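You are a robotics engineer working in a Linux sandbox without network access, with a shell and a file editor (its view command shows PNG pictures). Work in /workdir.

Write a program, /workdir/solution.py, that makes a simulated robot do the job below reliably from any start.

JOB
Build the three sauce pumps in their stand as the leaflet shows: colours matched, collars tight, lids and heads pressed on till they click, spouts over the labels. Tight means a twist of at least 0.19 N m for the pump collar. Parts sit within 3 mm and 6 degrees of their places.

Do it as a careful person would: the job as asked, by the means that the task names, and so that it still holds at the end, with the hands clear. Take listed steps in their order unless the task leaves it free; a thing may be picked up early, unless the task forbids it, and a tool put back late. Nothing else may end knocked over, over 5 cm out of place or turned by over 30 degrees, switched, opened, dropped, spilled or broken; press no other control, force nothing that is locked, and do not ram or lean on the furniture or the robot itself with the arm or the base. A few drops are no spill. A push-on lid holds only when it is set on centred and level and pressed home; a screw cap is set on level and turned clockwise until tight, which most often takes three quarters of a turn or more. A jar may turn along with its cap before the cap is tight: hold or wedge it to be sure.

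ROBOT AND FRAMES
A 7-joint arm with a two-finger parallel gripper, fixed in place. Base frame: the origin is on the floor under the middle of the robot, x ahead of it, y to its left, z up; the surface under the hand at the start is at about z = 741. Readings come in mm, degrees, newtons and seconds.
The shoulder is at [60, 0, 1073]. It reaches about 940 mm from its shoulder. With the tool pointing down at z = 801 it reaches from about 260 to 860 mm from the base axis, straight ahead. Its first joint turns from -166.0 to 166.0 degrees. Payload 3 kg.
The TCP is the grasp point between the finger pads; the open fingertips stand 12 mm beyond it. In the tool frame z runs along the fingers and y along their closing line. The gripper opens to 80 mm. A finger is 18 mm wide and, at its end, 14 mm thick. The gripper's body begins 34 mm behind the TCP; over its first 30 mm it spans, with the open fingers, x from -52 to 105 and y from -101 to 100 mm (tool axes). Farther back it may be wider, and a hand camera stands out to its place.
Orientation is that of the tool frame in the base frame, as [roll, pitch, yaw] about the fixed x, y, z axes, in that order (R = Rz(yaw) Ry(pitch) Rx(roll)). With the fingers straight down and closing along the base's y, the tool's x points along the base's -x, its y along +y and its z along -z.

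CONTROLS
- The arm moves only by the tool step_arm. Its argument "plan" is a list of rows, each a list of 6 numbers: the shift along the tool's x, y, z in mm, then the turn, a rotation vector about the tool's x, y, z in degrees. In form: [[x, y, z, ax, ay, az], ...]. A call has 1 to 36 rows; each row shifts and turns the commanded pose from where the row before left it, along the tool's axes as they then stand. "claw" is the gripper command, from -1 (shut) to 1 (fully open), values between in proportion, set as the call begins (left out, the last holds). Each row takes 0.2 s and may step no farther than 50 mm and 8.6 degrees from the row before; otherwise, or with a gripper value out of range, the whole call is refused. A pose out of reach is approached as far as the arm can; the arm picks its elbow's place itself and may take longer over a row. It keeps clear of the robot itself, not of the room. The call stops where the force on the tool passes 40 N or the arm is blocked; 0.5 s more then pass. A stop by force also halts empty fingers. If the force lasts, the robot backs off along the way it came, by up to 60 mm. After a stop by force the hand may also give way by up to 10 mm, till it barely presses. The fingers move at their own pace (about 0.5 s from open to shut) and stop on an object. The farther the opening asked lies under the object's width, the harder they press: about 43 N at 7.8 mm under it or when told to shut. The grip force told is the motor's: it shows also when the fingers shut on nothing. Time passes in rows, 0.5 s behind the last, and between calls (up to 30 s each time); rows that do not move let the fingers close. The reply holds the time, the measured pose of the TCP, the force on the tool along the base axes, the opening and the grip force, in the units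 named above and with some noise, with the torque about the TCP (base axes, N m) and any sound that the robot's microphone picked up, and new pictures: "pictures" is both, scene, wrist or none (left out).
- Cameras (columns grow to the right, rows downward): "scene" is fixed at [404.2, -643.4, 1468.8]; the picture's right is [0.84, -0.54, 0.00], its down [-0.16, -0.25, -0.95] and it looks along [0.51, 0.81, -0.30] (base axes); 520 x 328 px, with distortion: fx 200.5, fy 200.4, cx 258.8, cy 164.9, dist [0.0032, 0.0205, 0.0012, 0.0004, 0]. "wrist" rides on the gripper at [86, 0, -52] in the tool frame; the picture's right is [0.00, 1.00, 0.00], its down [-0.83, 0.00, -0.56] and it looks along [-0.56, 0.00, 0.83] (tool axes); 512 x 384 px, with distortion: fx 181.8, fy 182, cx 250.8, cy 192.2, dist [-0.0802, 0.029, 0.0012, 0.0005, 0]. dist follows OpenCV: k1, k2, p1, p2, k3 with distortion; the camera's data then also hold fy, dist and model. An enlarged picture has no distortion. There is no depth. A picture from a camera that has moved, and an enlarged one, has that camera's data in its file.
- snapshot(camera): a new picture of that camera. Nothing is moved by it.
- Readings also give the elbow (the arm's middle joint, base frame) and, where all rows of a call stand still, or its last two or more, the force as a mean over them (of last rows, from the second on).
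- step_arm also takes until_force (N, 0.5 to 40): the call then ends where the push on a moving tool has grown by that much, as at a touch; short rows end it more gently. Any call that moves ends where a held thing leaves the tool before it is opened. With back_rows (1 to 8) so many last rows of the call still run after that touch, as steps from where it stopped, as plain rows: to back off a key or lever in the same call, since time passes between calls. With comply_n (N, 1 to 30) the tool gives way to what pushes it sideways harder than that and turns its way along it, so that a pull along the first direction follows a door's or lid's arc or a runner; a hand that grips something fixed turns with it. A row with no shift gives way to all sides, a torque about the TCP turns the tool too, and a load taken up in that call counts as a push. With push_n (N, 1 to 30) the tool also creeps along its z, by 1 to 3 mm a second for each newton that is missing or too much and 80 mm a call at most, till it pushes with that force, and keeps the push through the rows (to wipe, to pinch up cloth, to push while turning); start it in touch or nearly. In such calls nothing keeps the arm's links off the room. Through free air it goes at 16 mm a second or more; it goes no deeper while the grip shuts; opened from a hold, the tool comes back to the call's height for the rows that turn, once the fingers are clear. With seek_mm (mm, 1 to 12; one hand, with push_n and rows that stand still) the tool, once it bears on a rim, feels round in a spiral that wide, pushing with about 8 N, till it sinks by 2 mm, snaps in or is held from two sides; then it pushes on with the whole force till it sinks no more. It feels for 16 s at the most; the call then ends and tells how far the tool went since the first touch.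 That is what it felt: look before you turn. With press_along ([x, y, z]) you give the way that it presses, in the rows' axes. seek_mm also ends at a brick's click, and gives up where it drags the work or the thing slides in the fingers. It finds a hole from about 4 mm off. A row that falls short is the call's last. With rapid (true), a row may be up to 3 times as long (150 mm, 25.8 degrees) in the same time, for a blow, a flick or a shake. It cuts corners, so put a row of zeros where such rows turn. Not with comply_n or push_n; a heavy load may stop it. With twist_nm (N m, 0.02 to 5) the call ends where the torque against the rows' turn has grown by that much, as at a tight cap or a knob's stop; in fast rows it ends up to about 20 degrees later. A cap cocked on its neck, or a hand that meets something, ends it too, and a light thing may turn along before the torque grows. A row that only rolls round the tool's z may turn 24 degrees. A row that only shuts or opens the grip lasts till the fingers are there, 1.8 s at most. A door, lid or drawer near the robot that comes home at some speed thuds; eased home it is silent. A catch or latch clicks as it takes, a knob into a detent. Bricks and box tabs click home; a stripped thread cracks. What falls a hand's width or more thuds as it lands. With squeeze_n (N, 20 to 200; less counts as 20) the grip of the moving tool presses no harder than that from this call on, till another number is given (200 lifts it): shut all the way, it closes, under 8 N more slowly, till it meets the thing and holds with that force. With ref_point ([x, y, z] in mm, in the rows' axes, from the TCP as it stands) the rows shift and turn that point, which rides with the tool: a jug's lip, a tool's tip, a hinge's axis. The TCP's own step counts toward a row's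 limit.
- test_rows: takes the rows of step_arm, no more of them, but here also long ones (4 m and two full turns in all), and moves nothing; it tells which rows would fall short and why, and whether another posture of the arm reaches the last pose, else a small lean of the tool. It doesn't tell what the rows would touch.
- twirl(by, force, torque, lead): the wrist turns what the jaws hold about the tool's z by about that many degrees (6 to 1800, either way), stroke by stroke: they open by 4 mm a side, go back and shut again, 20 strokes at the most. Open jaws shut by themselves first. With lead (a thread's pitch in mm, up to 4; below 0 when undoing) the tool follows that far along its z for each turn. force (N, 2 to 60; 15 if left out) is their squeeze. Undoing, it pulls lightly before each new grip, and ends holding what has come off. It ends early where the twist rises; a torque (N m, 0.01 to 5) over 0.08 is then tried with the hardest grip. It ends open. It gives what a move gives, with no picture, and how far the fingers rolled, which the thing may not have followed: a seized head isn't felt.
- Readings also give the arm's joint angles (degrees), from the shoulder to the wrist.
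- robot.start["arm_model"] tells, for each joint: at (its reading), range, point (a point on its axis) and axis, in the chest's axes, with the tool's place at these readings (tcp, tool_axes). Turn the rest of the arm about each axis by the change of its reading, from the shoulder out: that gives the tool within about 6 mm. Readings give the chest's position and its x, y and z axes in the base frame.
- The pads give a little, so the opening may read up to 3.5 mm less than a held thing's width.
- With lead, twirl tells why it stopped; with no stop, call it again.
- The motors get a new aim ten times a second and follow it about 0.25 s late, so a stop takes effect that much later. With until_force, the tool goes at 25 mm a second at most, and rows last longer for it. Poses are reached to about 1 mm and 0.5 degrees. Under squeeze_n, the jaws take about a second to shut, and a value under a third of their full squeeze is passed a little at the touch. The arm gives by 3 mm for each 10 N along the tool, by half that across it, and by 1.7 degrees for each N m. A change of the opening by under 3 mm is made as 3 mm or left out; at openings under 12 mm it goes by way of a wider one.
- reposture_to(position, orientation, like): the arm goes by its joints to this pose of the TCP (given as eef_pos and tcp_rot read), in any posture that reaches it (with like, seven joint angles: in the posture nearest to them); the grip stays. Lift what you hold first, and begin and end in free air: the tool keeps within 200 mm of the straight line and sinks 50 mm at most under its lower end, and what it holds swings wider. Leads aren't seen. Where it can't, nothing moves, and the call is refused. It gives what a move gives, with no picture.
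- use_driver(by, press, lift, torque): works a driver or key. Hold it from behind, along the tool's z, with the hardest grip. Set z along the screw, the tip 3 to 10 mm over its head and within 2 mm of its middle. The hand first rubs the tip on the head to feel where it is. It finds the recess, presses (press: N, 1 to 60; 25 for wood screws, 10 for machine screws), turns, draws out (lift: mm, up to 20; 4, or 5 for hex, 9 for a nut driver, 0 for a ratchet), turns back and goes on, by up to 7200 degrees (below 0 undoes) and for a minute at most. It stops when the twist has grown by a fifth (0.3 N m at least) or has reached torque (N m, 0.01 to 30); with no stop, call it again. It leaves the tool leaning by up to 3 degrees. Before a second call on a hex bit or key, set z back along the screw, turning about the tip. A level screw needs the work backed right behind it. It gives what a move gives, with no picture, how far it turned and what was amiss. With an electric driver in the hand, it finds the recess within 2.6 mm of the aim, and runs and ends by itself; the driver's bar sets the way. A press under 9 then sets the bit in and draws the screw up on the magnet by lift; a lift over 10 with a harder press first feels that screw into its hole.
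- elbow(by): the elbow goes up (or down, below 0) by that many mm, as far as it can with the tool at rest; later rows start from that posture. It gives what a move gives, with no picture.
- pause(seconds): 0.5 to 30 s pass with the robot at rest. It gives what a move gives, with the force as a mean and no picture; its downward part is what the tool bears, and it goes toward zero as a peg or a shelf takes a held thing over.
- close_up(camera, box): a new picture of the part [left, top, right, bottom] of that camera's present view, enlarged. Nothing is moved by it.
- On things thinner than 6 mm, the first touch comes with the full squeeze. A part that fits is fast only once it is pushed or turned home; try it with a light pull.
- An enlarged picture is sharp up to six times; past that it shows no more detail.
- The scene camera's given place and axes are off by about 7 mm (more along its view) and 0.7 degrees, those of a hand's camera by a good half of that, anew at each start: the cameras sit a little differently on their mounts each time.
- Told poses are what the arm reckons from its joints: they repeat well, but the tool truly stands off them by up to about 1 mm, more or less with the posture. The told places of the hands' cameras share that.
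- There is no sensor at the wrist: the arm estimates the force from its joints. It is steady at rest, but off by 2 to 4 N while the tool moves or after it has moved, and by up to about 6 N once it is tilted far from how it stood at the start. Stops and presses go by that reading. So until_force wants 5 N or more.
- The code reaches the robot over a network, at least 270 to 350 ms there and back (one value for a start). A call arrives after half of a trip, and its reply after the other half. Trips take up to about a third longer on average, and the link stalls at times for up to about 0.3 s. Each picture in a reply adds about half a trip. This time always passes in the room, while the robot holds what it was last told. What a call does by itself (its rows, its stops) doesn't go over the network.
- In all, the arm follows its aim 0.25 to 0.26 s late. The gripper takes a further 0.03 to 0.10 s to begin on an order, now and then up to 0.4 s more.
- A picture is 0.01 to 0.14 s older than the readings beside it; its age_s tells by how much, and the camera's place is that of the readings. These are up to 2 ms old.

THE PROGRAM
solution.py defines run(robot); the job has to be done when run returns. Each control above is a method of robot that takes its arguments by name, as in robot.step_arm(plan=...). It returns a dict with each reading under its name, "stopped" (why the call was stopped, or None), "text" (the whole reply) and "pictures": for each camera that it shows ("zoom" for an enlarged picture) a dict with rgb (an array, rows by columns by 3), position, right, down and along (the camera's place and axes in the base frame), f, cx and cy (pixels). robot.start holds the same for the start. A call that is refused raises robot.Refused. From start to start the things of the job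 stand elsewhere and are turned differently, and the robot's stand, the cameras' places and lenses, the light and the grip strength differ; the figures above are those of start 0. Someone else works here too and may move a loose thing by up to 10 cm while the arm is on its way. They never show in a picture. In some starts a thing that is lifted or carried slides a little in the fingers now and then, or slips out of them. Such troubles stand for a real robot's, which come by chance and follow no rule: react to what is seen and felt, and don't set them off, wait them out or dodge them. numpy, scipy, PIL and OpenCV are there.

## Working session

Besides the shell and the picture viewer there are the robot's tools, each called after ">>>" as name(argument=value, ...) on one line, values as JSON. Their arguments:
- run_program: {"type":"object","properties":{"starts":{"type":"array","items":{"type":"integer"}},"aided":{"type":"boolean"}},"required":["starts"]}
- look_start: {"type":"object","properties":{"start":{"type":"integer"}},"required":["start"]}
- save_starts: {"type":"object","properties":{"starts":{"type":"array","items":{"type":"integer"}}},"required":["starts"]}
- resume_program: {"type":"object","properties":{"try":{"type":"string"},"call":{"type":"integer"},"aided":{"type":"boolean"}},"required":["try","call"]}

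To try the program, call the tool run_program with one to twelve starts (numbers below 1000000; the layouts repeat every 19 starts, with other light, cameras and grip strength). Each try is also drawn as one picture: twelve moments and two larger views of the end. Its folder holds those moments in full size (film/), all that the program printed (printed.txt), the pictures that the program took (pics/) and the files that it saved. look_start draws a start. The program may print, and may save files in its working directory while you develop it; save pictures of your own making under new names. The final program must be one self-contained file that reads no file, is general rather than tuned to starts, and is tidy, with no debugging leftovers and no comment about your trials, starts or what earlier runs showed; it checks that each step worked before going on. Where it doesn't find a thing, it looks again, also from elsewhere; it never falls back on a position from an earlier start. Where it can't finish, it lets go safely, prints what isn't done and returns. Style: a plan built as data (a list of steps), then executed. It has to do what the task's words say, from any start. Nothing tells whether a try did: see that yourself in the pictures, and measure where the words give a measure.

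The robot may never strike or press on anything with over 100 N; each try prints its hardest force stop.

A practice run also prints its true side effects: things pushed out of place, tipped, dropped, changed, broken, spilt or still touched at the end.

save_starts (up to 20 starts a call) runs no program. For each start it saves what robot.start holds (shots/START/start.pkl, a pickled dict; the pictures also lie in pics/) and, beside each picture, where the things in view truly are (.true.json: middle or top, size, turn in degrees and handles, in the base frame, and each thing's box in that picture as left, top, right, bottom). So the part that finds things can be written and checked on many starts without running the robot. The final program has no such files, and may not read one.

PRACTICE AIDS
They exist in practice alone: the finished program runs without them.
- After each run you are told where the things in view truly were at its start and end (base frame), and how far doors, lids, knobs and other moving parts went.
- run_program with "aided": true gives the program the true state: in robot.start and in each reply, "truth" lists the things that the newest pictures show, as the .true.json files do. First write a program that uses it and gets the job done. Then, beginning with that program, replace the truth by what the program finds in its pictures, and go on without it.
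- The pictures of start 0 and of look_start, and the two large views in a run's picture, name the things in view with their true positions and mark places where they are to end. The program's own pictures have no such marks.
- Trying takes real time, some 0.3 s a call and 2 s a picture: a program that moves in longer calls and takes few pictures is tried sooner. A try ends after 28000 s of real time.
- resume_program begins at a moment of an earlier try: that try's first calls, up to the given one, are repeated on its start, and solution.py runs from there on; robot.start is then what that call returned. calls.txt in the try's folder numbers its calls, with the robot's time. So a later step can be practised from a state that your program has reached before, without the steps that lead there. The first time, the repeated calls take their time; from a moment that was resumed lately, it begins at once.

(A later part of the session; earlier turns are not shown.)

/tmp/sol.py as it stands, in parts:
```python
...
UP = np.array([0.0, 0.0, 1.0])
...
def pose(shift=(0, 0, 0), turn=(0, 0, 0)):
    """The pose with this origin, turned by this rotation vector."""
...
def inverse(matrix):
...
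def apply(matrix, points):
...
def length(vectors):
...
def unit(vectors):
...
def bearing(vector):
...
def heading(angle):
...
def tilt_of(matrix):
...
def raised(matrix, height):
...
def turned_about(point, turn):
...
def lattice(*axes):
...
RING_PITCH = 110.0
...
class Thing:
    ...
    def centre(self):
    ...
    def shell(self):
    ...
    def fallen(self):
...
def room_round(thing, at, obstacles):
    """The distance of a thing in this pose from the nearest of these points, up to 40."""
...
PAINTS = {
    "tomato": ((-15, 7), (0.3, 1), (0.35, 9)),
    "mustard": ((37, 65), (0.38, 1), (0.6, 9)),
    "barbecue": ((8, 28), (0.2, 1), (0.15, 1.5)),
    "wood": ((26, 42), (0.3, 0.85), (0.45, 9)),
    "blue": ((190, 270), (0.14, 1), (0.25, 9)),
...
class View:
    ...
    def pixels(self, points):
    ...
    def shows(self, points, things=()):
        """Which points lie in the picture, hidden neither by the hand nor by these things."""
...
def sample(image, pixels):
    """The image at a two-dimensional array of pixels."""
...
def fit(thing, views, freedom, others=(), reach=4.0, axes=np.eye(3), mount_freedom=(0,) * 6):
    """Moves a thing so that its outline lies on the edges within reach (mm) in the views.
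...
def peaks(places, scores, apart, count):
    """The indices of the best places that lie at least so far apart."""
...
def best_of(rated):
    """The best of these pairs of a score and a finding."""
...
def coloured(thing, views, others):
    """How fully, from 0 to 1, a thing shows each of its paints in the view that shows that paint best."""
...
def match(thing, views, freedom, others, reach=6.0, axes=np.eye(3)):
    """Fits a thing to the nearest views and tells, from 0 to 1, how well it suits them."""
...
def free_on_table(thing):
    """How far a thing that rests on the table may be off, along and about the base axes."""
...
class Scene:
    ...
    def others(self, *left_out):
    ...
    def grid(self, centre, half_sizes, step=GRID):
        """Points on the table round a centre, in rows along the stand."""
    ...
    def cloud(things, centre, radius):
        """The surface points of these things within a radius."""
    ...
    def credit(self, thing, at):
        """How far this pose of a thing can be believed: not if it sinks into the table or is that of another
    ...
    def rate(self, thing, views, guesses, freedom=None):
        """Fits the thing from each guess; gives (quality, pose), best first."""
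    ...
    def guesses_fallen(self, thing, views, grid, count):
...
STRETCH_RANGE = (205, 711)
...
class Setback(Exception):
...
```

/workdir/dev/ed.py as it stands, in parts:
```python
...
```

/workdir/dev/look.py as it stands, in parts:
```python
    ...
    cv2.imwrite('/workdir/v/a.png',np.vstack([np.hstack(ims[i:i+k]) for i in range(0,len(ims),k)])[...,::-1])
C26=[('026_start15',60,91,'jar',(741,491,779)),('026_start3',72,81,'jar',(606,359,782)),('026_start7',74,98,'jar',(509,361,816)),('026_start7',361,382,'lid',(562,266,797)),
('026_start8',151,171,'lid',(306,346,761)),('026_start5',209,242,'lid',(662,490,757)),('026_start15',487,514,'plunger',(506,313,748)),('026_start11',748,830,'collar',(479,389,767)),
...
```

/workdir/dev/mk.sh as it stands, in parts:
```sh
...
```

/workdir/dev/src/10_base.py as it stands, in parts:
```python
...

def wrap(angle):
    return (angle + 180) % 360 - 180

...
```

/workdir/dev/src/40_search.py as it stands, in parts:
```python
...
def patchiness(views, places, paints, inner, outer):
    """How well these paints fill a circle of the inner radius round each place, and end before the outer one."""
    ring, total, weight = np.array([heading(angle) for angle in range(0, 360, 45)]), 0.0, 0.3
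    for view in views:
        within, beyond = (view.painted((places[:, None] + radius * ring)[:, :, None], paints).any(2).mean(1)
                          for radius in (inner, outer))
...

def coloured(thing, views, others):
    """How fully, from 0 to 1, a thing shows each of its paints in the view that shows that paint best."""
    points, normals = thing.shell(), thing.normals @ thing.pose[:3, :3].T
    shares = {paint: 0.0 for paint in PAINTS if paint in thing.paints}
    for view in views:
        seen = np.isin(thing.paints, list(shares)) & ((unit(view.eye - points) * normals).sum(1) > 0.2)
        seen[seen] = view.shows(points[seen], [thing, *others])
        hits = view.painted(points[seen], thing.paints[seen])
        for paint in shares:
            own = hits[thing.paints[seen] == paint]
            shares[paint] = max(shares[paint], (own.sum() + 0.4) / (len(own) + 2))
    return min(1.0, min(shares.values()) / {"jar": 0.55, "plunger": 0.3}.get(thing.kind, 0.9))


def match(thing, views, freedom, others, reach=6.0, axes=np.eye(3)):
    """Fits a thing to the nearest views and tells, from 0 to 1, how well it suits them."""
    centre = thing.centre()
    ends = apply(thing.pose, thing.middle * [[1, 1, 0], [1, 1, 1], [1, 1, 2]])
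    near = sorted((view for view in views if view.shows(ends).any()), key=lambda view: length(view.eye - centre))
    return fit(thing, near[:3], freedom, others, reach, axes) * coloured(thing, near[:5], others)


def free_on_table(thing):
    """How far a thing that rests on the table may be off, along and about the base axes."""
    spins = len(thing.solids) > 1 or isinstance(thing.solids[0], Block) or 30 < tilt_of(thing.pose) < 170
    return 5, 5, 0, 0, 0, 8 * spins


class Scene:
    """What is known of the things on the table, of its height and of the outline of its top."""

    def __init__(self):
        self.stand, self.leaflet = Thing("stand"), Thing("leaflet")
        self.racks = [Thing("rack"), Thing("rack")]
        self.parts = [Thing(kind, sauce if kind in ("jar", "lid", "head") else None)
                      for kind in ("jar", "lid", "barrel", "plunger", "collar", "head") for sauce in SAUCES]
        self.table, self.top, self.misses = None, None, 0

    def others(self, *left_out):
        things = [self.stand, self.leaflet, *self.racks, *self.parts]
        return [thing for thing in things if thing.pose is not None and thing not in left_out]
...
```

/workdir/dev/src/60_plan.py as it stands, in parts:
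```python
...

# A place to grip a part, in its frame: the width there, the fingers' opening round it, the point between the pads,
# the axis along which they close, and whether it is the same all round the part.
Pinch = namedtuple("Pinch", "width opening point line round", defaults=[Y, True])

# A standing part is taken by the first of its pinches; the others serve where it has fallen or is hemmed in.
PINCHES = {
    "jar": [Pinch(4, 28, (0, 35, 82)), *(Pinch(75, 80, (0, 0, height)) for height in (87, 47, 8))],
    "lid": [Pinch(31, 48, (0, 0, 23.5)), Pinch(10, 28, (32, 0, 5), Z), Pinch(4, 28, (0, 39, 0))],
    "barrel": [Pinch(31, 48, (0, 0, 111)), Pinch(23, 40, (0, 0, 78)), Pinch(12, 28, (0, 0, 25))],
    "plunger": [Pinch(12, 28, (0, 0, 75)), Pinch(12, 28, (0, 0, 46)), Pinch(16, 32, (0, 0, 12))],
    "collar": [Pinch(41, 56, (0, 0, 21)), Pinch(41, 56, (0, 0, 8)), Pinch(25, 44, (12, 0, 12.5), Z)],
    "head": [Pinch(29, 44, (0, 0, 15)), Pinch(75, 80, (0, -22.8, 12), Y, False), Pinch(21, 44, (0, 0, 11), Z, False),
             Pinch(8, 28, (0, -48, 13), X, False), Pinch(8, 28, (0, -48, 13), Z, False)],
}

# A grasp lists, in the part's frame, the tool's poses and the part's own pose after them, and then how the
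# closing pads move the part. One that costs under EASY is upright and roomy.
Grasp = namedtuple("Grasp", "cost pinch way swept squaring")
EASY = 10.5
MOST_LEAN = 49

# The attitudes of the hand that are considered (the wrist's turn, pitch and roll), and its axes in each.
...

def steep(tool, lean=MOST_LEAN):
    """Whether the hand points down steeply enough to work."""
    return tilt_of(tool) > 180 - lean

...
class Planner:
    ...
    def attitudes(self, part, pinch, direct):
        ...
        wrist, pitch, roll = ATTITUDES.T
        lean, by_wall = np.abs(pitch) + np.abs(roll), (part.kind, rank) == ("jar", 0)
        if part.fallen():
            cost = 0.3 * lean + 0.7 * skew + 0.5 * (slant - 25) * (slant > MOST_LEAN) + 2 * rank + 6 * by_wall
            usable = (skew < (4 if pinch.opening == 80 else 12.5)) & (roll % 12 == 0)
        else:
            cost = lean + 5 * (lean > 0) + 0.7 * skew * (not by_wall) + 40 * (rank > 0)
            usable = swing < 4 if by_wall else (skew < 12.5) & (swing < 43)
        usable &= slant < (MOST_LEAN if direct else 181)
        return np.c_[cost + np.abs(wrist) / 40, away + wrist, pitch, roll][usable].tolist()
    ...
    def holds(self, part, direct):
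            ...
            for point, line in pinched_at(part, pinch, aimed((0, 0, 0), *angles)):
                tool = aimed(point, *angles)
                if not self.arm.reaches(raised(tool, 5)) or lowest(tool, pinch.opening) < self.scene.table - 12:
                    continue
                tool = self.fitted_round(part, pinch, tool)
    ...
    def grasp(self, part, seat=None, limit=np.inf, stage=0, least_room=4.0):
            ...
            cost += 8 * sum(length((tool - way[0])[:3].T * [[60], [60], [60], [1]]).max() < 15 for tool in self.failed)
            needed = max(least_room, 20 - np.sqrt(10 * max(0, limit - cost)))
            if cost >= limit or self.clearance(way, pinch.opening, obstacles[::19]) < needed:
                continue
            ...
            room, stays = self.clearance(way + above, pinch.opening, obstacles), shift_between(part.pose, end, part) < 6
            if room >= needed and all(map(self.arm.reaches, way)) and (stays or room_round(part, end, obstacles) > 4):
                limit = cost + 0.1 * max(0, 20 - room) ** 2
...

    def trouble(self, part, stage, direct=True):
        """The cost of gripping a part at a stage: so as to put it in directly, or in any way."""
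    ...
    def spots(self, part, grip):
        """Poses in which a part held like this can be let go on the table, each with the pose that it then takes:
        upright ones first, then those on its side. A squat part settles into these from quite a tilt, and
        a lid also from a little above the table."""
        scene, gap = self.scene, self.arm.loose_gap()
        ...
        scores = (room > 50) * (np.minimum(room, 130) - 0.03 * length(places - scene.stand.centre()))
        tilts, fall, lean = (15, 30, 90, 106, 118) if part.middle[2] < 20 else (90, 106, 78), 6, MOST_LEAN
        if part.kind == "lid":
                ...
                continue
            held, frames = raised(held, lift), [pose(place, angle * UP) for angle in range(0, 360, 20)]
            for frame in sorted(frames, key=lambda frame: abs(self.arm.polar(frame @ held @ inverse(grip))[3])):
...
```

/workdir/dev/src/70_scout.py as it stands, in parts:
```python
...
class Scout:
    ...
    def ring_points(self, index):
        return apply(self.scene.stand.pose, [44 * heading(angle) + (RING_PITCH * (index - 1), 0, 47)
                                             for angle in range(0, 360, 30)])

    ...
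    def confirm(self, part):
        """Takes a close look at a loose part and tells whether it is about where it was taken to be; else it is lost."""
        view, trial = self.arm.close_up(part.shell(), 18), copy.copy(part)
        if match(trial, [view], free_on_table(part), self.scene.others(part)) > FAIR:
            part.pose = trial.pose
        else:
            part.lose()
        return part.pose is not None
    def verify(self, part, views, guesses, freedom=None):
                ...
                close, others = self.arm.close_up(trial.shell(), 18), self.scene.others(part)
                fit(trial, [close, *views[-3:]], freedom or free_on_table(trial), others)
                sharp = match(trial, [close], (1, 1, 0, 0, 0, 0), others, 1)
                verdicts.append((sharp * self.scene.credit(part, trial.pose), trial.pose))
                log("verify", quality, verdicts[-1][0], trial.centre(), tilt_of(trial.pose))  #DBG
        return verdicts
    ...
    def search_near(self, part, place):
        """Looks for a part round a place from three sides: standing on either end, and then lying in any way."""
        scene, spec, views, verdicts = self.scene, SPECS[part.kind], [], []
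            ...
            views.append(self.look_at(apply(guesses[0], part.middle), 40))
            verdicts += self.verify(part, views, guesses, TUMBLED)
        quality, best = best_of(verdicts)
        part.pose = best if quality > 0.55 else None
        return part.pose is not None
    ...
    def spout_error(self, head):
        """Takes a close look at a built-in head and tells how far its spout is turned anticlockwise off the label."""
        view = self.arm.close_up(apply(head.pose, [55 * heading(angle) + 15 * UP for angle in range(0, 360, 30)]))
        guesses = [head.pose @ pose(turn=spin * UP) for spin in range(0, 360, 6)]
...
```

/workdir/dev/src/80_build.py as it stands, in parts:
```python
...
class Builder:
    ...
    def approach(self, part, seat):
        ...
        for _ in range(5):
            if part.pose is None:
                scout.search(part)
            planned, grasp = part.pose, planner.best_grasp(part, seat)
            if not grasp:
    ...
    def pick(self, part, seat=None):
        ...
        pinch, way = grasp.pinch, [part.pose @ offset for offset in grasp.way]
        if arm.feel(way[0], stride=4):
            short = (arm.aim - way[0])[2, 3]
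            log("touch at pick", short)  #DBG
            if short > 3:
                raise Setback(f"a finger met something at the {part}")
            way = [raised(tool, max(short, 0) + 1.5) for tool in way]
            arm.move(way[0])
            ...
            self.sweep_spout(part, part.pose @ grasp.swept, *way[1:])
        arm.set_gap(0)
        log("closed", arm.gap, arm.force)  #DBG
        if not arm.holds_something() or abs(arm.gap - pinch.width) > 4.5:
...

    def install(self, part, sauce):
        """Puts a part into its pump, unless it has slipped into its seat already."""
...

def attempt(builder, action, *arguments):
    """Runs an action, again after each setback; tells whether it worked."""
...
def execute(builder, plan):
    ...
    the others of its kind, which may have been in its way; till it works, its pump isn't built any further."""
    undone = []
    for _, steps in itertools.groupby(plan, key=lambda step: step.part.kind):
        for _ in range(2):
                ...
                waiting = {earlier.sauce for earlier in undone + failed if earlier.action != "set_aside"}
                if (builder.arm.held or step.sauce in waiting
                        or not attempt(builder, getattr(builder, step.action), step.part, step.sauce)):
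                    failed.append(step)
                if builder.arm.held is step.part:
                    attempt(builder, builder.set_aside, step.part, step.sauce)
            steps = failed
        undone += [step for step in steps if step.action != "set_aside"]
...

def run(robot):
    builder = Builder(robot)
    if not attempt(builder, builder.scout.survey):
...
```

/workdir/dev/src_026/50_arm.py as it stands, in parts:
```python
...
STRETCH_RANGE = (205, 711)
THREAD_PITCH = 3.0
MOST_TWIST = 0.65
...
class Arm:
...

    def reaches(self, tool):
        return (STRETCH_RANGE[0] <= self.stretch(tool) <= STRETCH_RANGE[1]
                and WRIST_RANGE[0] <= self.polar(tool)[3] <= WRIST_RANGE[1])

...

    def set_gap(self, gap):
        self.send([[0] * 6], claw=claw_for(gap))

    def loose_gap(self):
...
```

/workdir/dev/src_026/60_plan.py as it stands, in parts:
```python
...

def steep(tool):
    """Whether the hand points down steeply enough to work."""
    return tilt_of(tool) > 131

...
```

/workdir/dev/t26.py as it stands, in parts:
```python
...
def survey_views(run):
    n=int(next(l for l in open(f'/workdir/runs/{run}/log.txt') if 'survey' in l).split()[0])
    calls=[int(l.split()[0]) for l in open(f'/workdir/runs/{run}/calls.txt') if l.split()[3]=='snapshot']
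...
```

View /workdir/v/a.png

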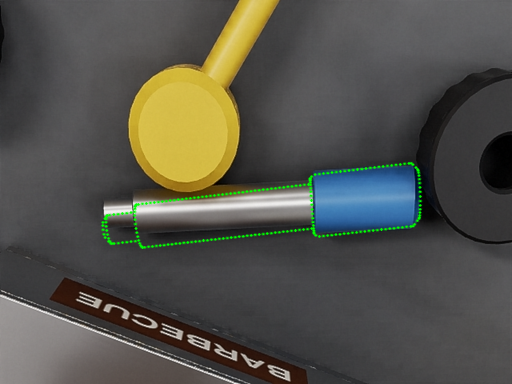

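```bash
cd /workdir/dev && cp -r src src_027 && cat > p.py <<'E'
from ed import *
# perception
between("def coloured(thing","def match(",'''def coloured(thing, views, others):
    """How fully, from 0 to 1, a thing shows each of its paints in the view that shows that paint best."""
    points, normals = thing.shell(), thing.normals @ thing.pose[:3, :3].T
    hits = {paint: [[]] for paint in PAINTS if paint in thing.paints}
    for view in views:
        seen = np.isin(thing.paints, list(hits)) & ((unit(view.eye - points) * normals).sum(1) > 0.2)
        seen[seen] = view.shows(points[seen], [thing, *others])
        painted = view.painted(points[seen], thing.paints[seen])
        for paint in hits:
            hits[paint].append(painted[thing.paints[seen] == paint])
    usual = {"jar": 0.55, "plunger": 0.3}.get(thing.kind, 0.9)
    return min(1.0, *(max((np.sum(own) + 0.4) / (len(own) + 2) for own in seen) / usual if max(map(len, seen)) > 2 else 0.6
                      for seen in hits.values()))


def right_end_up(thing, view):
    """Whether a head that stands on either end shows its dark socket just if it is taken to be upside down."""
    if thing.kind != "head" or abs(thing.pose[2, 2]) < 0.9:
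        return True
    top = thing.pose @ pose(2 * thing.middle * UP * (thing.pose[2, 2] > 0))
    middle, rim = (sample(view.smooth, view.pixels(apply(top, radius * RING))[None]).mean() for radius in (1.5, 8))
    return (middle < 0.75 * rim) == (thing.pose[2, 2] < 0)


def polish(thing, views, freedom, others):
    """Fits a thing closely from many poses round its own, and leaves it in the best."""
    best = 0, thing.pose
    for step in np.random.default_rng(0).normal(size=(24, 6)) * np.linspace(0, 0.6, 24)[:, None] * freedom:
        thing.pose = pose(step[:3]) @ turned_about(apply(best[1], thing.middle), step[3:]) @ best[1]
        best = best_of([best, (fit(thing, views, freedom, others, 2), thing.pose)])
    thing.pose = best[1]


def settled(thing, at, table):
    """The pose into which a thing would sink from this one on the bare table."""
    points, turns = apply(at, thing.points), lattice(range(-24, 25), range(-24, 25), [0])
    middle = points.mean(0)
    heights = ((middle - points) @ Rotation.from_rotvec(turns, degrees=True).as_matrix()[:, Z].T).max(0)
    best = np.argmin(heights + 0.05 * length(turns))
    return raised(turned_about(middle, turns[best]) @ at, table + heights[best] - middle[2])


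''')
sub('''    ring, total, weight = np.array([heading(angle) for angle in range(0, 360, 45)]), 0.0, 0.3
''','''    total, weight = 0.0, 0.3
''')
sub("radius * ring)[:, :, None]","radius * RING)[:, :, None]")
sub('''def wrap(angle):''','''RING = np.array([heading(angle) for angle in range(0, 360, 30)])


def wrap(angle):''')
sub('''        return apply(self.scene.stand.pose, [44 * heading(angle) + (RING_PITCH * (index - 1), 0, 47)
                                             for angle in range(0, 360, 30)])''','''        return apply(self.scene.stand.pose, 44 * RING + (RING_PITCH * (index - 1), 0, 47))''')
sub("[55 * heading(angle) + 15 * UP for angle in range(0, 360, 30)]","55 * RING + 15 * UP")
sub('''                fit(trial, [close, *views[-3:]], freedom or free_on_table(trial), others)
                sharp = match(trial, [close], (1, 1, 0, 0, 0, 0), others, 1)
                verdicts.append((sharp * self.scene.credit(part, trial.pose), trial.pose))
''','''                near, play = [close, *views[-3:]], freedom or free_on_table(trial)
                fit(trial, near, play, others)
                if trial.fallen():
                    polish(trial, near, play, others)
                sharp = fit(trial, [close], (1, 1, 0, 0, 0, 0), others, 1) * coloured(trial, near, others)
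                verdicts.append((sharp * right_end_up(trial, close) * self.scene.credit(part, trial.pose), trial.pose))
''')
sub('''            verdicts += self.verify(part, views, guesses, TUMBLED)
''','''            verdicts += self.verify(part, views, [settled(part, guess, scene.table) for guess in guesses])
            if best_of(verdicts)[0] < CERTAIN:
                verdicts += [(0.9 * quality, at) for quality, at in self.verify(part, views, guesses, TUMBLED)]
''')
sub("part.pose = best if quality > 0.55 else None","part.pose = best if quality > 0.5 else None")
sub('''standing on either end, and then lying in any way."""''','''standing on either end, then lying, then leaning."""''')
sub('''        view, trial = self.arm.close_up(part.shell(), 18), copy.copy(part)
        if match(trial, [view], free_on_table(part), self.scene.others(part)) > FAIR:
            part.pose = trial.pose
        else:
''','''        view, trial, rated = self.arm.close_up(part.shell(), 18), copy.copy(part), []
        for reach in (6, 1):
            trial.pose = part.pose
            rated.append((match(trial, [view], free_on_table(part), self.scene.others(part), reach), trial.pose))
        quality, best = best_of(rated)
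        if quality > FAIR:
            part.pose = best
        else:
''')
# arm
sub('''    def reaches(self, tool):
        return (STRETCH_RANGE[0] <= self.stretch(tool) <= STRETCH_RANGE[1]
''','''    def bend(self, tool):
        """By how much the tool points down more steeply than the forearm at this pose."""
        wrist = apply(tool, 88 * heading(bearing(apply(inverse(tool), self.shoulder))) - 207 * UP) - self.shoulder
        outward, stretch = heading(bearing(wrist)), length(wrist)
        forearm = np.arccos(np.clip((FOREARM ** 2 + stretch ** 2 - UPPER_ARM ** 2) / (2 * FOREARM * stretch), -1, 1))
        slope, aim = (bearing([way @ outward, -way[2]]) for way in (wrist, tool[:3, Z]))
        return aim - slope - np.degrees(forearm) - 12

    def reaches(self, tool):
        return (STRETCH_RANGE[0] <= self.stretch(tool) <= STRETCH_RANGE[1] and self.bend(tool) > LEAST_BEND
''')
sub("THREAD_PITCH = 3.0","UPPER_ARM, FOREARM, LEAST_BEND = 327, 393, -22\nTHREAD_PITCH = 3.0")
sub('''    def set_gap(self, gap):
        self.send([[0] * 6], claw=claw_for(gap))
''','''    def set_gap(self, gap, **options):
        self.send([[0] * 6], claw=claw_for(gap), **options)

    def shut(self, gently):
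        """Shuts the fingers; if gently, they first meet the thing slowly and with their least force."""
        if gently:
            self.set_gap(0, squeeze_n=20)
        self.set_gap(0, **{"squeeze_n": 200} if gently else {})
''')
# planner
between("# A place to grip a part","# A grasp lists",'''# A place to grip a part, in its frame: the width there, the fingers' opening round it, the point between the pads,
# the axis along which they close, whether it is the same all round the part, and how far the fingers draw the
# part toward the base as they close.
Pinch = namedtuple("Pinch", "width opening point line round draw", defaults=[Y, True, 0])

# A standing part is taken by the first of its pinches; the others serve where it has fallen or is hard to get at.
PINCHES = {
    "jar": [Pinch(4, 28, (0, 35, 82)), *(Pinch(75, 80, (0, 0, height)) for height in (87, 47, 8)),
            Pinch(4, 80, (0, 36, 92), draw=32)],
    "lid": [Pinch(31, 48, (0, 0, 23.5)), Pinch(10, 28, (32, 0, 5), Z), Pinch(4, 28, (0, 39, 0))],
    "barrel": [Pinch(31, 48, (0, 0, 111)), Pinch(23, 34, (0, 0, 78)), Pinch(12, 22, (0, 0, 25))],
    "plunger": [Pinch(12, 28, (0, 0, 75)), Pinch(12, 22, (0, 0, 46)), Pinch(16, 26, (0, 0, 12))],
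    "collar": [Pinch(41, 56, (0, 0, 21)), Pinch(41, 52, (0, 0, 8)), Pinch(25, 36, (12, 0, 12.5), Z)],
    "head": [Pinch(29, 44, (0, 0, 15)), Pinch(29, 40, (0, 0, -2)), Pinch(75, 80, (0, -22.8, 12), Y, False),
             *(Pinch(8, 20, (0, -out, 13.5), line, False) for out in (30, 44) for line in (X, Z))],
}

''')
sub("MOST_LEAN = 49\n","\n# How far the hand is planned to lean from a part's axis, and how far it may lean at most.\nFAIR_LEAN, MOST_LEAN = 49, 58\n")
sub("(slant > MOST_LEAN)","(slant > FAIR_LEAN)")
sub("(MOST_LEAN if direct else 181)","(FAIR_LEAN if direct else 181)")
sub('''def steep(tool, lean=MOST_LEAN):
    """Whether the hand points down steeply enough to work."""
    return tilt_of(tool) > 180 - lean''','''def steep(tool):
    """Whether the hand points down steeply enough to work."""
    return tilt_of(tool) > 180 - MOST_LEAN''')
sub('''(part.kind, rank) == ("jar", 0)''','''part.kind == "jar" and pinch.width < 5''')
sub('''                tool = aimed(point, *angles)
''','''                tool = aimed(point, *angles)
                tool[:3, 3] += tool[:3, Y] * pinch.draw * np.sign(tool[:3, Y] @ (self.arm.shoulder - point))
''')
sub("40 * (rank > 0)","(40 + rank) * (rank > 0)")
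between("        tilts, fall, lean = (15, 30","            held, frames =",'''        fall, *tilts = LETTING_GO[part.kind]
        tilts = dict.fromkeys(wrap(side * tilt) for tilt in tilts for side in (1, -1))
        for tilt, place in itertools.product(tilts, places[peaks(places, scores, 50, 20)]):
            held, quarters = resting(part, tilt * hinge), int(tilt / 75)
            lift = max(0, 1 - lowest(held @ inverse(grip), gap))
            if lift > fall or not steep(held @ inverse(grip)):
                continue
            obstacles = scene.cloud(scene.others(part), place, 360)
            rest = settled(part, resting(part, 90 * quarters * hinge, quarters % 2 * (bearing(hinge) % 180 - 90)), 0)
''')
sub('''each with the pose that it then takes:
        upright ones first, then those on its side. A squat part settles into these from quite a tilt, and
        a lid also from a little above the table."""''','''each with the pose that it then takes."""''')
sub('''# A grasp lists''','''# From how high, and at which tilts, a part may be let go on the table: first those from which it settles upright.
LETTING_GO = {
    "jar": (6, 0, 90, 106, 78, 180), "lid": (45, 0, 25, 50, 62, 70, 180), "barrel": (6, 90, 106, 78, 180, 0),
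    "plunger": (6, 90, 106, 78, 0), "collar": (15, 0, 15, 30, 38, 90, 106, 118, 180),
    "head": (15, 0, 15, 30, 38, 90, 106, 118, 180),
}

# A grasp lists''')
sub('''    def trouble(self, part''','''    def blocker(self, part):
        """A loose neighbour that has to be moved before this part can be gripped, or None."""
        near = [other for other in self.scene.others(part) if other.kind in ("jar", "lid", "collar", "head") and not other.pump]
        near = sorted(near, key=lambda other: room_round(part, part.pose, other.shell()) + length(other.centre() - part.centre()))
        poses, blocker = [other.pose for other in near], None
        for other in [None, *near[:3]]:
            if other:
                other.pose = None
            if self.grasp(part, least_room=2):
                blocker = other
                break
        for other, at in zip(near, poses):
            other.pose = at
        return blocker

    def trouble(self, part''')
# builder
sub('''        if arm.feel(way[0], stride=4):
            short = (arm.aim - way[0])[2, 3]
''','''        deeper = 4 * (part.fallen() and lowest(way[0], pinch.opening) < self.scene.table + 2)
        if arm.feel(raised(way[0], -deeper), stride=4 - deeper / 2):
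            short = (arm.aim - way[0])[2, 3]
''')
sub("max(short, 0) + 1.5) for tool in way]","max(short, -deeper) + 1.5) for tool in way]")
sub('''        arm.set_gap(0)
        log("closed", arm.gap, arm.force)''','''        arm.shut(gently=part.fallen() or pinch is not PINCHES[part.kind][0])
        log("closed", arm.gap, arm.force)''')
sub('''        if part.pose is None:
            self.scout.search(part)
        if not self.arm.held and (''','''        if part.pose is None and not self.arm.held:
            self.scout.search(part)
        other = self.arm.held or self.planner.blocker(part)
        if other not in (None, part):
            self.set_aside(other, other.sauce or sauce)
        if not self.arm.held and (''')
sub('''                if builder.arm.held is step.part:
                    attempt(builder, builder.set_aside, step.part, step.sauce)
''','''                if builder.arm.held and not attempt(builder, builder.set_aside, builder.arm.held, step.sauce):
                    return undone + [later for later in plan if later in failed or not later.part.pump]
''')
sub('''                if (builder.arm.held or step.sauce in waiting
                        or not attempt(builder, getattr(builder, step.action), step.part, step.sauce)):''','''                if step.sauce in waiting or not attempt(builder, getattr(builder, step.action), step.part, step.sauce):''')
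E
python p.py && sh mk.sh && cat > q.py <<'E'
from t27 import *
for run,n in (('027_start9',553),('027_start2',796)):
    v,sc=at(run,n); part=next(p for p in sc.parts if p.kind=='head' and p.pose is None); _,s2=at(run,n+5); P=s2.parts[sc.parts.index(part)].pose
    part.pose=P; top=P@pose(2*part.middle*UP*(P[2,2]>0)); print([sample(v.smooth,v.pixels(apply(top,r*RING))[None]).mean() for r in (1.5,8)],right_end_up(part,v),tilt_of(P))
out=[]
for run in ('027_start6','027_start9','026_start3','025_start103'):
    for l in open(f'/workdir/runs/{run}/log.txt'):
        if 'STEP' in l: st=l.split()
        if 'confirm True' in l and st[4]=='head':
            v,sc=at(run,int(l.split()[0])); part=next(p for p in sc.parts if str(p)==' '.join(st[3:5])); top=part.pose@pose(2*part.middle*UP)
            a,b=[sample(v.smooth,v.pixels(apply(top,r*RING))[None]).mean() for r in (1.5,8)]; out.append(round(float(a/b),2))
print(out)
run='027_start10'; V,sc=wide(run,586,604); part=next(p for p in sc.parts if p.kind=='plunger' and p.pose is None)
G=sc.guesses_fallen(part,V,sc.grid((555,256),(240,240),5),5); G=[settled(part,g,sc.table) for _,g in sc.rate(part,V,G,TUMBLED)[:30]]
R=sc.rate(part,V,G)
for n in (608,642):
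  v,_=at(run,n)
  for q,P in R[:2]:
    t=copy.copy(part); t.pose=P; t0=time.time(); fit(t,[v]+V[-3:],free_on_table(t)); polish(t,[v]+V[-3:],free_on_table(t),sc.others()); print(round(q,2),fit(t,[v],(1,1,0,0,0,0),(),1),t.centre(),bearing(t.pose[:,2]),tilt_of(t.pose),time.time()-t0)
E
python q.py
```

```text
2075 solution.py
[np.float32(39.83646), np.float32(164.54543)] False 8.537736462515939e-07
[np.float32(41.704216), np.float32(122.74236)] True 180.0
[0.99, 1.03, 0.99, 0.99, 0.99, 0.99, 0.99, 0.99, 0.97, 0.99, 0.99, 0.99, 0.23, 0.31, 0.74, 0.31, 0.3, 0.73, 1.0, 1.04, 0.98, 1.04, 1.0, 0.99, 0.99, 1.02, 1.0, 0.95, 0.99, 1.02]
0.52 0.2218635 [482.85 177.73 755.66] -77.51864407215653 92.65588491499902 1.1374104022979736
0.5 0.7444322 [490.33 181.11 756.28] -63.06896135629018 94.08930930729935 1.2023775577545166
0.52 0.21362738 [481.74 178.06 755.66] -81.51481352421116 92.65588491499902 1.160691738128662
0.5 0.7346669 [490.57 181.24 756.28] -63.04416997567967 94.08930930729935 1.2433128356933594
```

```bash
cd /workdir/dev && cat > p.py <<'E'
from ed import *
sub("middle < 0.75 * rim","middle < 0.85 * rim")
between("    def install(self, part","        if not self.arm.held and (",'''    def make_room(self, part, sauce):
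        """Finds a part if it is lost, and moves the neighbours that keep the fingers from it."""
        for _ in range(3):
            if part.pose is None and not self.arm.held:
                self.scout.search(part)
            other = self.arm.held or self.planner.blocker(part)
            if other in (None, part):
                return
            log("PRINT blocker", other)  #DBG
            self.set_aside(other, other.sauce or sauce)

    def install(self, part, sauce):
        """Puts a part into its pump, unless it has slipped into its seat already."""
        self.make_room(part, sauce)
''')
between("    undone = []\n","def run(robot):\n    builder",'''    left = list(plan)
    for _, steps in itertools.groupby(plan, key=lambda step: step.part.kind):
        for step in 2 * list(steps):
            if step not in left or any(earlier.sauce == step.sauce for earlier in needed(left[:left.index(step)])):
                continue
            log("STEP", *step)  #DBG
            if attempt(builder, getattr(builder, step.action), step.part, step.sauce):
                left.remove(step)
            if builder.arm.held and not attempt(builder, builder.set_aside, builder.arm.held, step.sauce):
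                return needed(left)
    return needed(left)


''')
sub('''def attempt(builder''','''def needed(steps):
    """Those of the steps that the leaflet asks for."""
    return [step for step in steps if step.action != "set_aside"]


def attempt(builder''')
sub('''            needed = max(least_room''','''            wanted = max(least_room''')
sub("obstacles[::19]) < needed","obstacles[::19]) < wanted")
sub("room >= needed","room >= wanted")
E
python p.py; cat >> src/96_fault.py <<'E'
_search = Scout.search  #DBG
def _se(s, part):  #DBG
    part.n = getattr(part, "n", 0) + 1; part.m = getattr(part, "m", 0)  #DBG
    if FAULTS and (part.m >= 2 or part.n > 7): raise Setback("given up")  #DBG
    part.m += 1; _search(s, part); part.m = 0  #DBG
Scout.search = _se  #DBG
E
sh mk.sh; python fake.py 15 | tail -2; export OMP_NUM_THREADS=1 OPENBLAS_NUM_THREADS=1; (timeout 500 python mc.py 19 head:90 head:180 head:0 lid:180 lid:148 jar:90 > /tmp/a.txt 2>&1 &  timeout 500 python mc.py 19 plunger:90 barrel:90 collar:90 collar:180 jar:180 jar:0 > /tmp/b.txt 2>&1; wait); cat /tmp/a.txt /tmp/b.txt | grep -v '^$'
```

```text
2090 solution.py
The three pumps are built.
1817 447
 head:90 {'ok2': 9, 'ok3': 10} 41s
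 head:180 {'ok3': 19} 75s
 head:0 {'ok1': 19} 6s
 lid:180 {'ok2': 14, 'ok3': 5} 44s
 lid:148 {'ok2': 12, 'ok3': 7} 50s
    0 937 -85 NOGRIP;    10 911 50 NOGRIP;    16 901 -101 NOGRIP;
 jar:90 {'NOGRIP0': 3, 'ok1': 5, 'ok2': 10} 12s
    0 446 121 p1c30/s47 p1c21/s44 p1c21/s44 p1c21/s44 LOOP;    2 537 -82 p1c42/s47 p1c21/s44 p1c21/s44 p1c21/s44 LOOP;    3 448 64 p2c62/s66 p1c21/s43 p1c21/s44 p1c21/s44 LOOP;    4 321 168 p1c36/s90 p1c21/s43 p1c21/s44 p1c21/s44 LOOP;    5 555 -80 p1c46/s90 p1c22/s43 p1c22/s44 p1c21/s44 LOOP;    6 419 -126 p0c30/s66 p1c21/s43 p1c21/s44 p1c21/s44 LOOP;    7 495 -28 p1c80/s90 p1c22/s43 p1c21/s44 p1c21/s44 LOOP;    8 496 118 p2c56/s84 p1c21/s43 p1c21/s44 p1c21/s44 LOOP;    10 343 92 NOGRIP;    12 673 28 p0c28/s66 p1c22/s43 p1c22/s44 p1c22/s44 LOOP;    13 574 -98 p2c51/s96 p1c22/s43 p1c21/s44 p1c21/s44 LOOP;    14 603 95 p1c52/s72 p1c22/s43 p1c22/s44 p1c22/s44 LOOP;    17 293 82 NOGRIP;
 plunger:90 {'LOOP4': 11, 'NOGRIP0': 2, 'ok1': 6} 137s
    10 595 -153 NOGRIP;
 barrel:90 {'NOGRIP0': 1, 'ok1': 3, 'ok2': 13, 'ok3': 1} 13s
 collar:90 {'ok1': 6, 'ok2': 10, 'ok3': 3} 9s
 collar:180 {'ok2': 12, 'ok3': 5, 'ok4': 2} 62s
    0 937 -86 NOGRIP;
 jar:180 {'NOGRIP0': 1, 'ok2': 17, 'ok3': 1} 20s
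 jar:0 {'ok1': 19} 3s
```

```bash
cd /workdir && cat dev/src/[1-8]*.py | grep -v '#DBG' > solution.py && cat >> solution.py <<'E'
def run(robot):
    arm = Arm(robot)
    place = np.array([250.0, 250.0, 0])
    T = [t for t in robot.start["truth"]]
    cand = lattice(range(150, 700, 20), range(-100, 700, 20), [0]); d = length(cand[:, :2] - [60, 0])
    stand = np.array(next(t for t in T if "stand" in t["name"])["centre"]); table = min(t["foot_top_z"][0] for t in T if "stand" in t["name"])
    place = np.array([640.0, 0.0, table])
    print(table, sorted(round(length(np.array(t["centre"][:2]) - place[:2])) for t in T)[:3])
    for pitch, roll, gap in ((0, 0, 28), (-24, 0, 28), (-42, 0, 28), (0, 24, 28), (0, 36, 28)):
        arm.move(aimed(place + 150 * UP, 0, pitch, roll), claw=claw_for(gap))
        arm.feel(aimed(place + 45 * UP, 0, pitch, roll))
        hit = arm.feel(aimed(place + 5 * UP, 0, pitch, roll), stride=2)
        print(pitch, roll, hit, round(arm.tool[2, 3] - table, 1), "model", round(arm.tool[2, 3] - lowest(arm.tool, gap), 1), arm.force)
        arm.ease(); arm.aim = arm.tool; arm.move(raised(arm.aim, 130))
E
```

```text
(no output)
```

>>> run_program(starts=[6], aided=true)

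```text
start 6: the program ran to its end; ended at 63 s after 21 calls; force stops 0; side effects: none; picture: runs/028_start6/film.png
truly, at the start (base frame, mm): sauce stand middle [384.0, 508.0, 773.0], turned -48.0 degrees; tomato jar middle [101.0, 801.0, 797.0], turned 29.0 degrees; pump barrel middle [278.0, 353.0, 806.0], turned -178.0 degrees; pump plunger middle [342.0, 261.0, 802.0], turned -63.0 degrees; mustard jar middle [135.0, 658.0, 797.0], turned 179.0 degrees; pump barrel middle [379.0, 761.0, 806.0], turned -67.0 degrees; pump plunger middle [369.0, 207.0, 802.0], turned -63.0 degrees; barbecue jar middle [257.0, 792.0, 797.0], turned -20.0 degrees; pump barrel middle [32.0, 512.0, 806.0], turned 167.0 degrees; pump plunger middle [396.0, 154.0, 802.0], turned -63.0 degrees; tomato jar lid middle [493.0, 249.0, 762.0], turned 136.0 degrees; pump collar middle [524.0, 572.0, 762.0], turned 119.0 degrees; tomato pump head middle [207.0, 467.0, 760.0], turned 148.0 degrees; mustard jar lid middle [597.0, 367.0, 762.0], turned 128.0 degrees; pump collar middle [325.0, 405.0, 762.0], turned -67.0 degrees; mustard pump head middle [208.0, 383.0, 760.0], turned -38.0 degrees
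truly, at the end (base frame, mm): sauce stand middle [384.0, 508.0, 773.0], turned -48.0 degrees; tomato jar middle [101.0, 801.0, 797.0], turned 29.0 degrees; pump barrel middle [278.0, 353.0, 806.0], turned -178.0 degrees; pump plunger middle [342.0, 261.0, 802.0], turned -63.0 degrees; mustard jar middle [135.0, 658.0, 797.0], turned 179.0 degrees; pump barrel middle [379.0, 761.0, 806.0], turned -67.0 degrees; pump plunger middle [369.0, 207.0, 802.0], turned -63.0 degrees; barbecue jar middle [257.0, 792.0, 797.0], turned -20.0 degrees; pump barrel middle [32.0, 512.0, 806.0], turned 167.0 degrees; pump plunger middle [396.0, 154.0, 802.0], turned -63.0 degrees; tomato jar lid middle [493.0, 249.0, 762.0], turned 136.0 degrees; pump collar middle [524.0, 572.0, 762.0], turned 119.0 degrees; tomato pump head middle [207.0, 467.0, 760.0], turned 148.0 degrees; mustard jar lid middle [597.0, 367.0, 762.0], turned 128.0 degrees; pump collar middle [325.0, 405.0, 762.0], turned -67.0 degrees; mustard pump head middle [208.0, 383.0, 760.0], turned -38.0 degrees
749.0 [289, 289, 341]
0 0 True 12.8 model 12.1 [-1.5  0.4 -0.1]
-24 0 True 15.5 model 14.9 [-1.5 -2.3  1.9]
-42 0 True 15.6 model 15.3 [-0.9 -0.1  2.2]
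0 24 True 23.6 model 22.8 [-2.4  1.3  0.9]
0 36 True 27.4 model 31.7 [-2.2 -0.1  0.7]
```

```bash
cd /workdir/dev && cat > p.py <<'E'
from ed import *
sub('''        deeper = 4 * (part.fallen() and lowest(way[0], pinch.opening) < self.scene.table + 2)
        if arm.feel(raised(way[0], -deeper), stride=4 - deeper / 2):
''','''        if arm.feel(way[0], stride=4):
''')
sub("max(short, -deeper) + 1.5) for tool in way]","max(short, 0) + 1.5) for tool in way]")
sub("FAIR_LEAN, MOST_LEAN = 49, 58","FAIR_LEAN, MOST_LEAN = 53, 59")
E
python p.py; export OMP_NUM_THREADS=1 OPENBLAS_NUM_THREADS=1; (timeout 500 python mc.py 19 head:90 jar:90 > /tmp/a.txt 2>&1 &  timeout 500 python mc.py 19 plunger:90 barrel:90 > /tmp/b.txt 2>&1; wait); cat /tmp/a.txt /tmp/b.txt | grep -v '^$'; seq 0 18 | xargs -P2 -I{} sh -c 'python fake.py {} | head -1' | sort | uniq -c; cat /tmp/fk*/log.txt | grep -c UNREACH; sed -i 's/^FAULTS = .*#DBG/FAULTS = 3  #DBG/' src/96_fault.py && sh mk.sh
```

```text
 head:90 {'ok2': 9, 'ok3': 10} 38s
    0 937 -85 NOGRIP;    10 911 50 NOGRIP;    16 901 -101 NOGRIP;
 jar:90 {'NOGRIP0': 3, 'ok1': 6, 'ok2': 8, 'ok3': 1} 11s
    10 343 92 NOGRIP;    17 293 82 NOGRIP;
 plunger:90 {'NOGRIP0': 2, 'ok1': 6, 'ok2': 11} 13s
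    10 595 -153 NOGRIP;
 barrel:90 {'NOGRIP0': 1, 'ok1': 3, 'ok2': 13, 'ok3': 1} 14s
     19 The three pumps are built.
0
2089 solution.py
```

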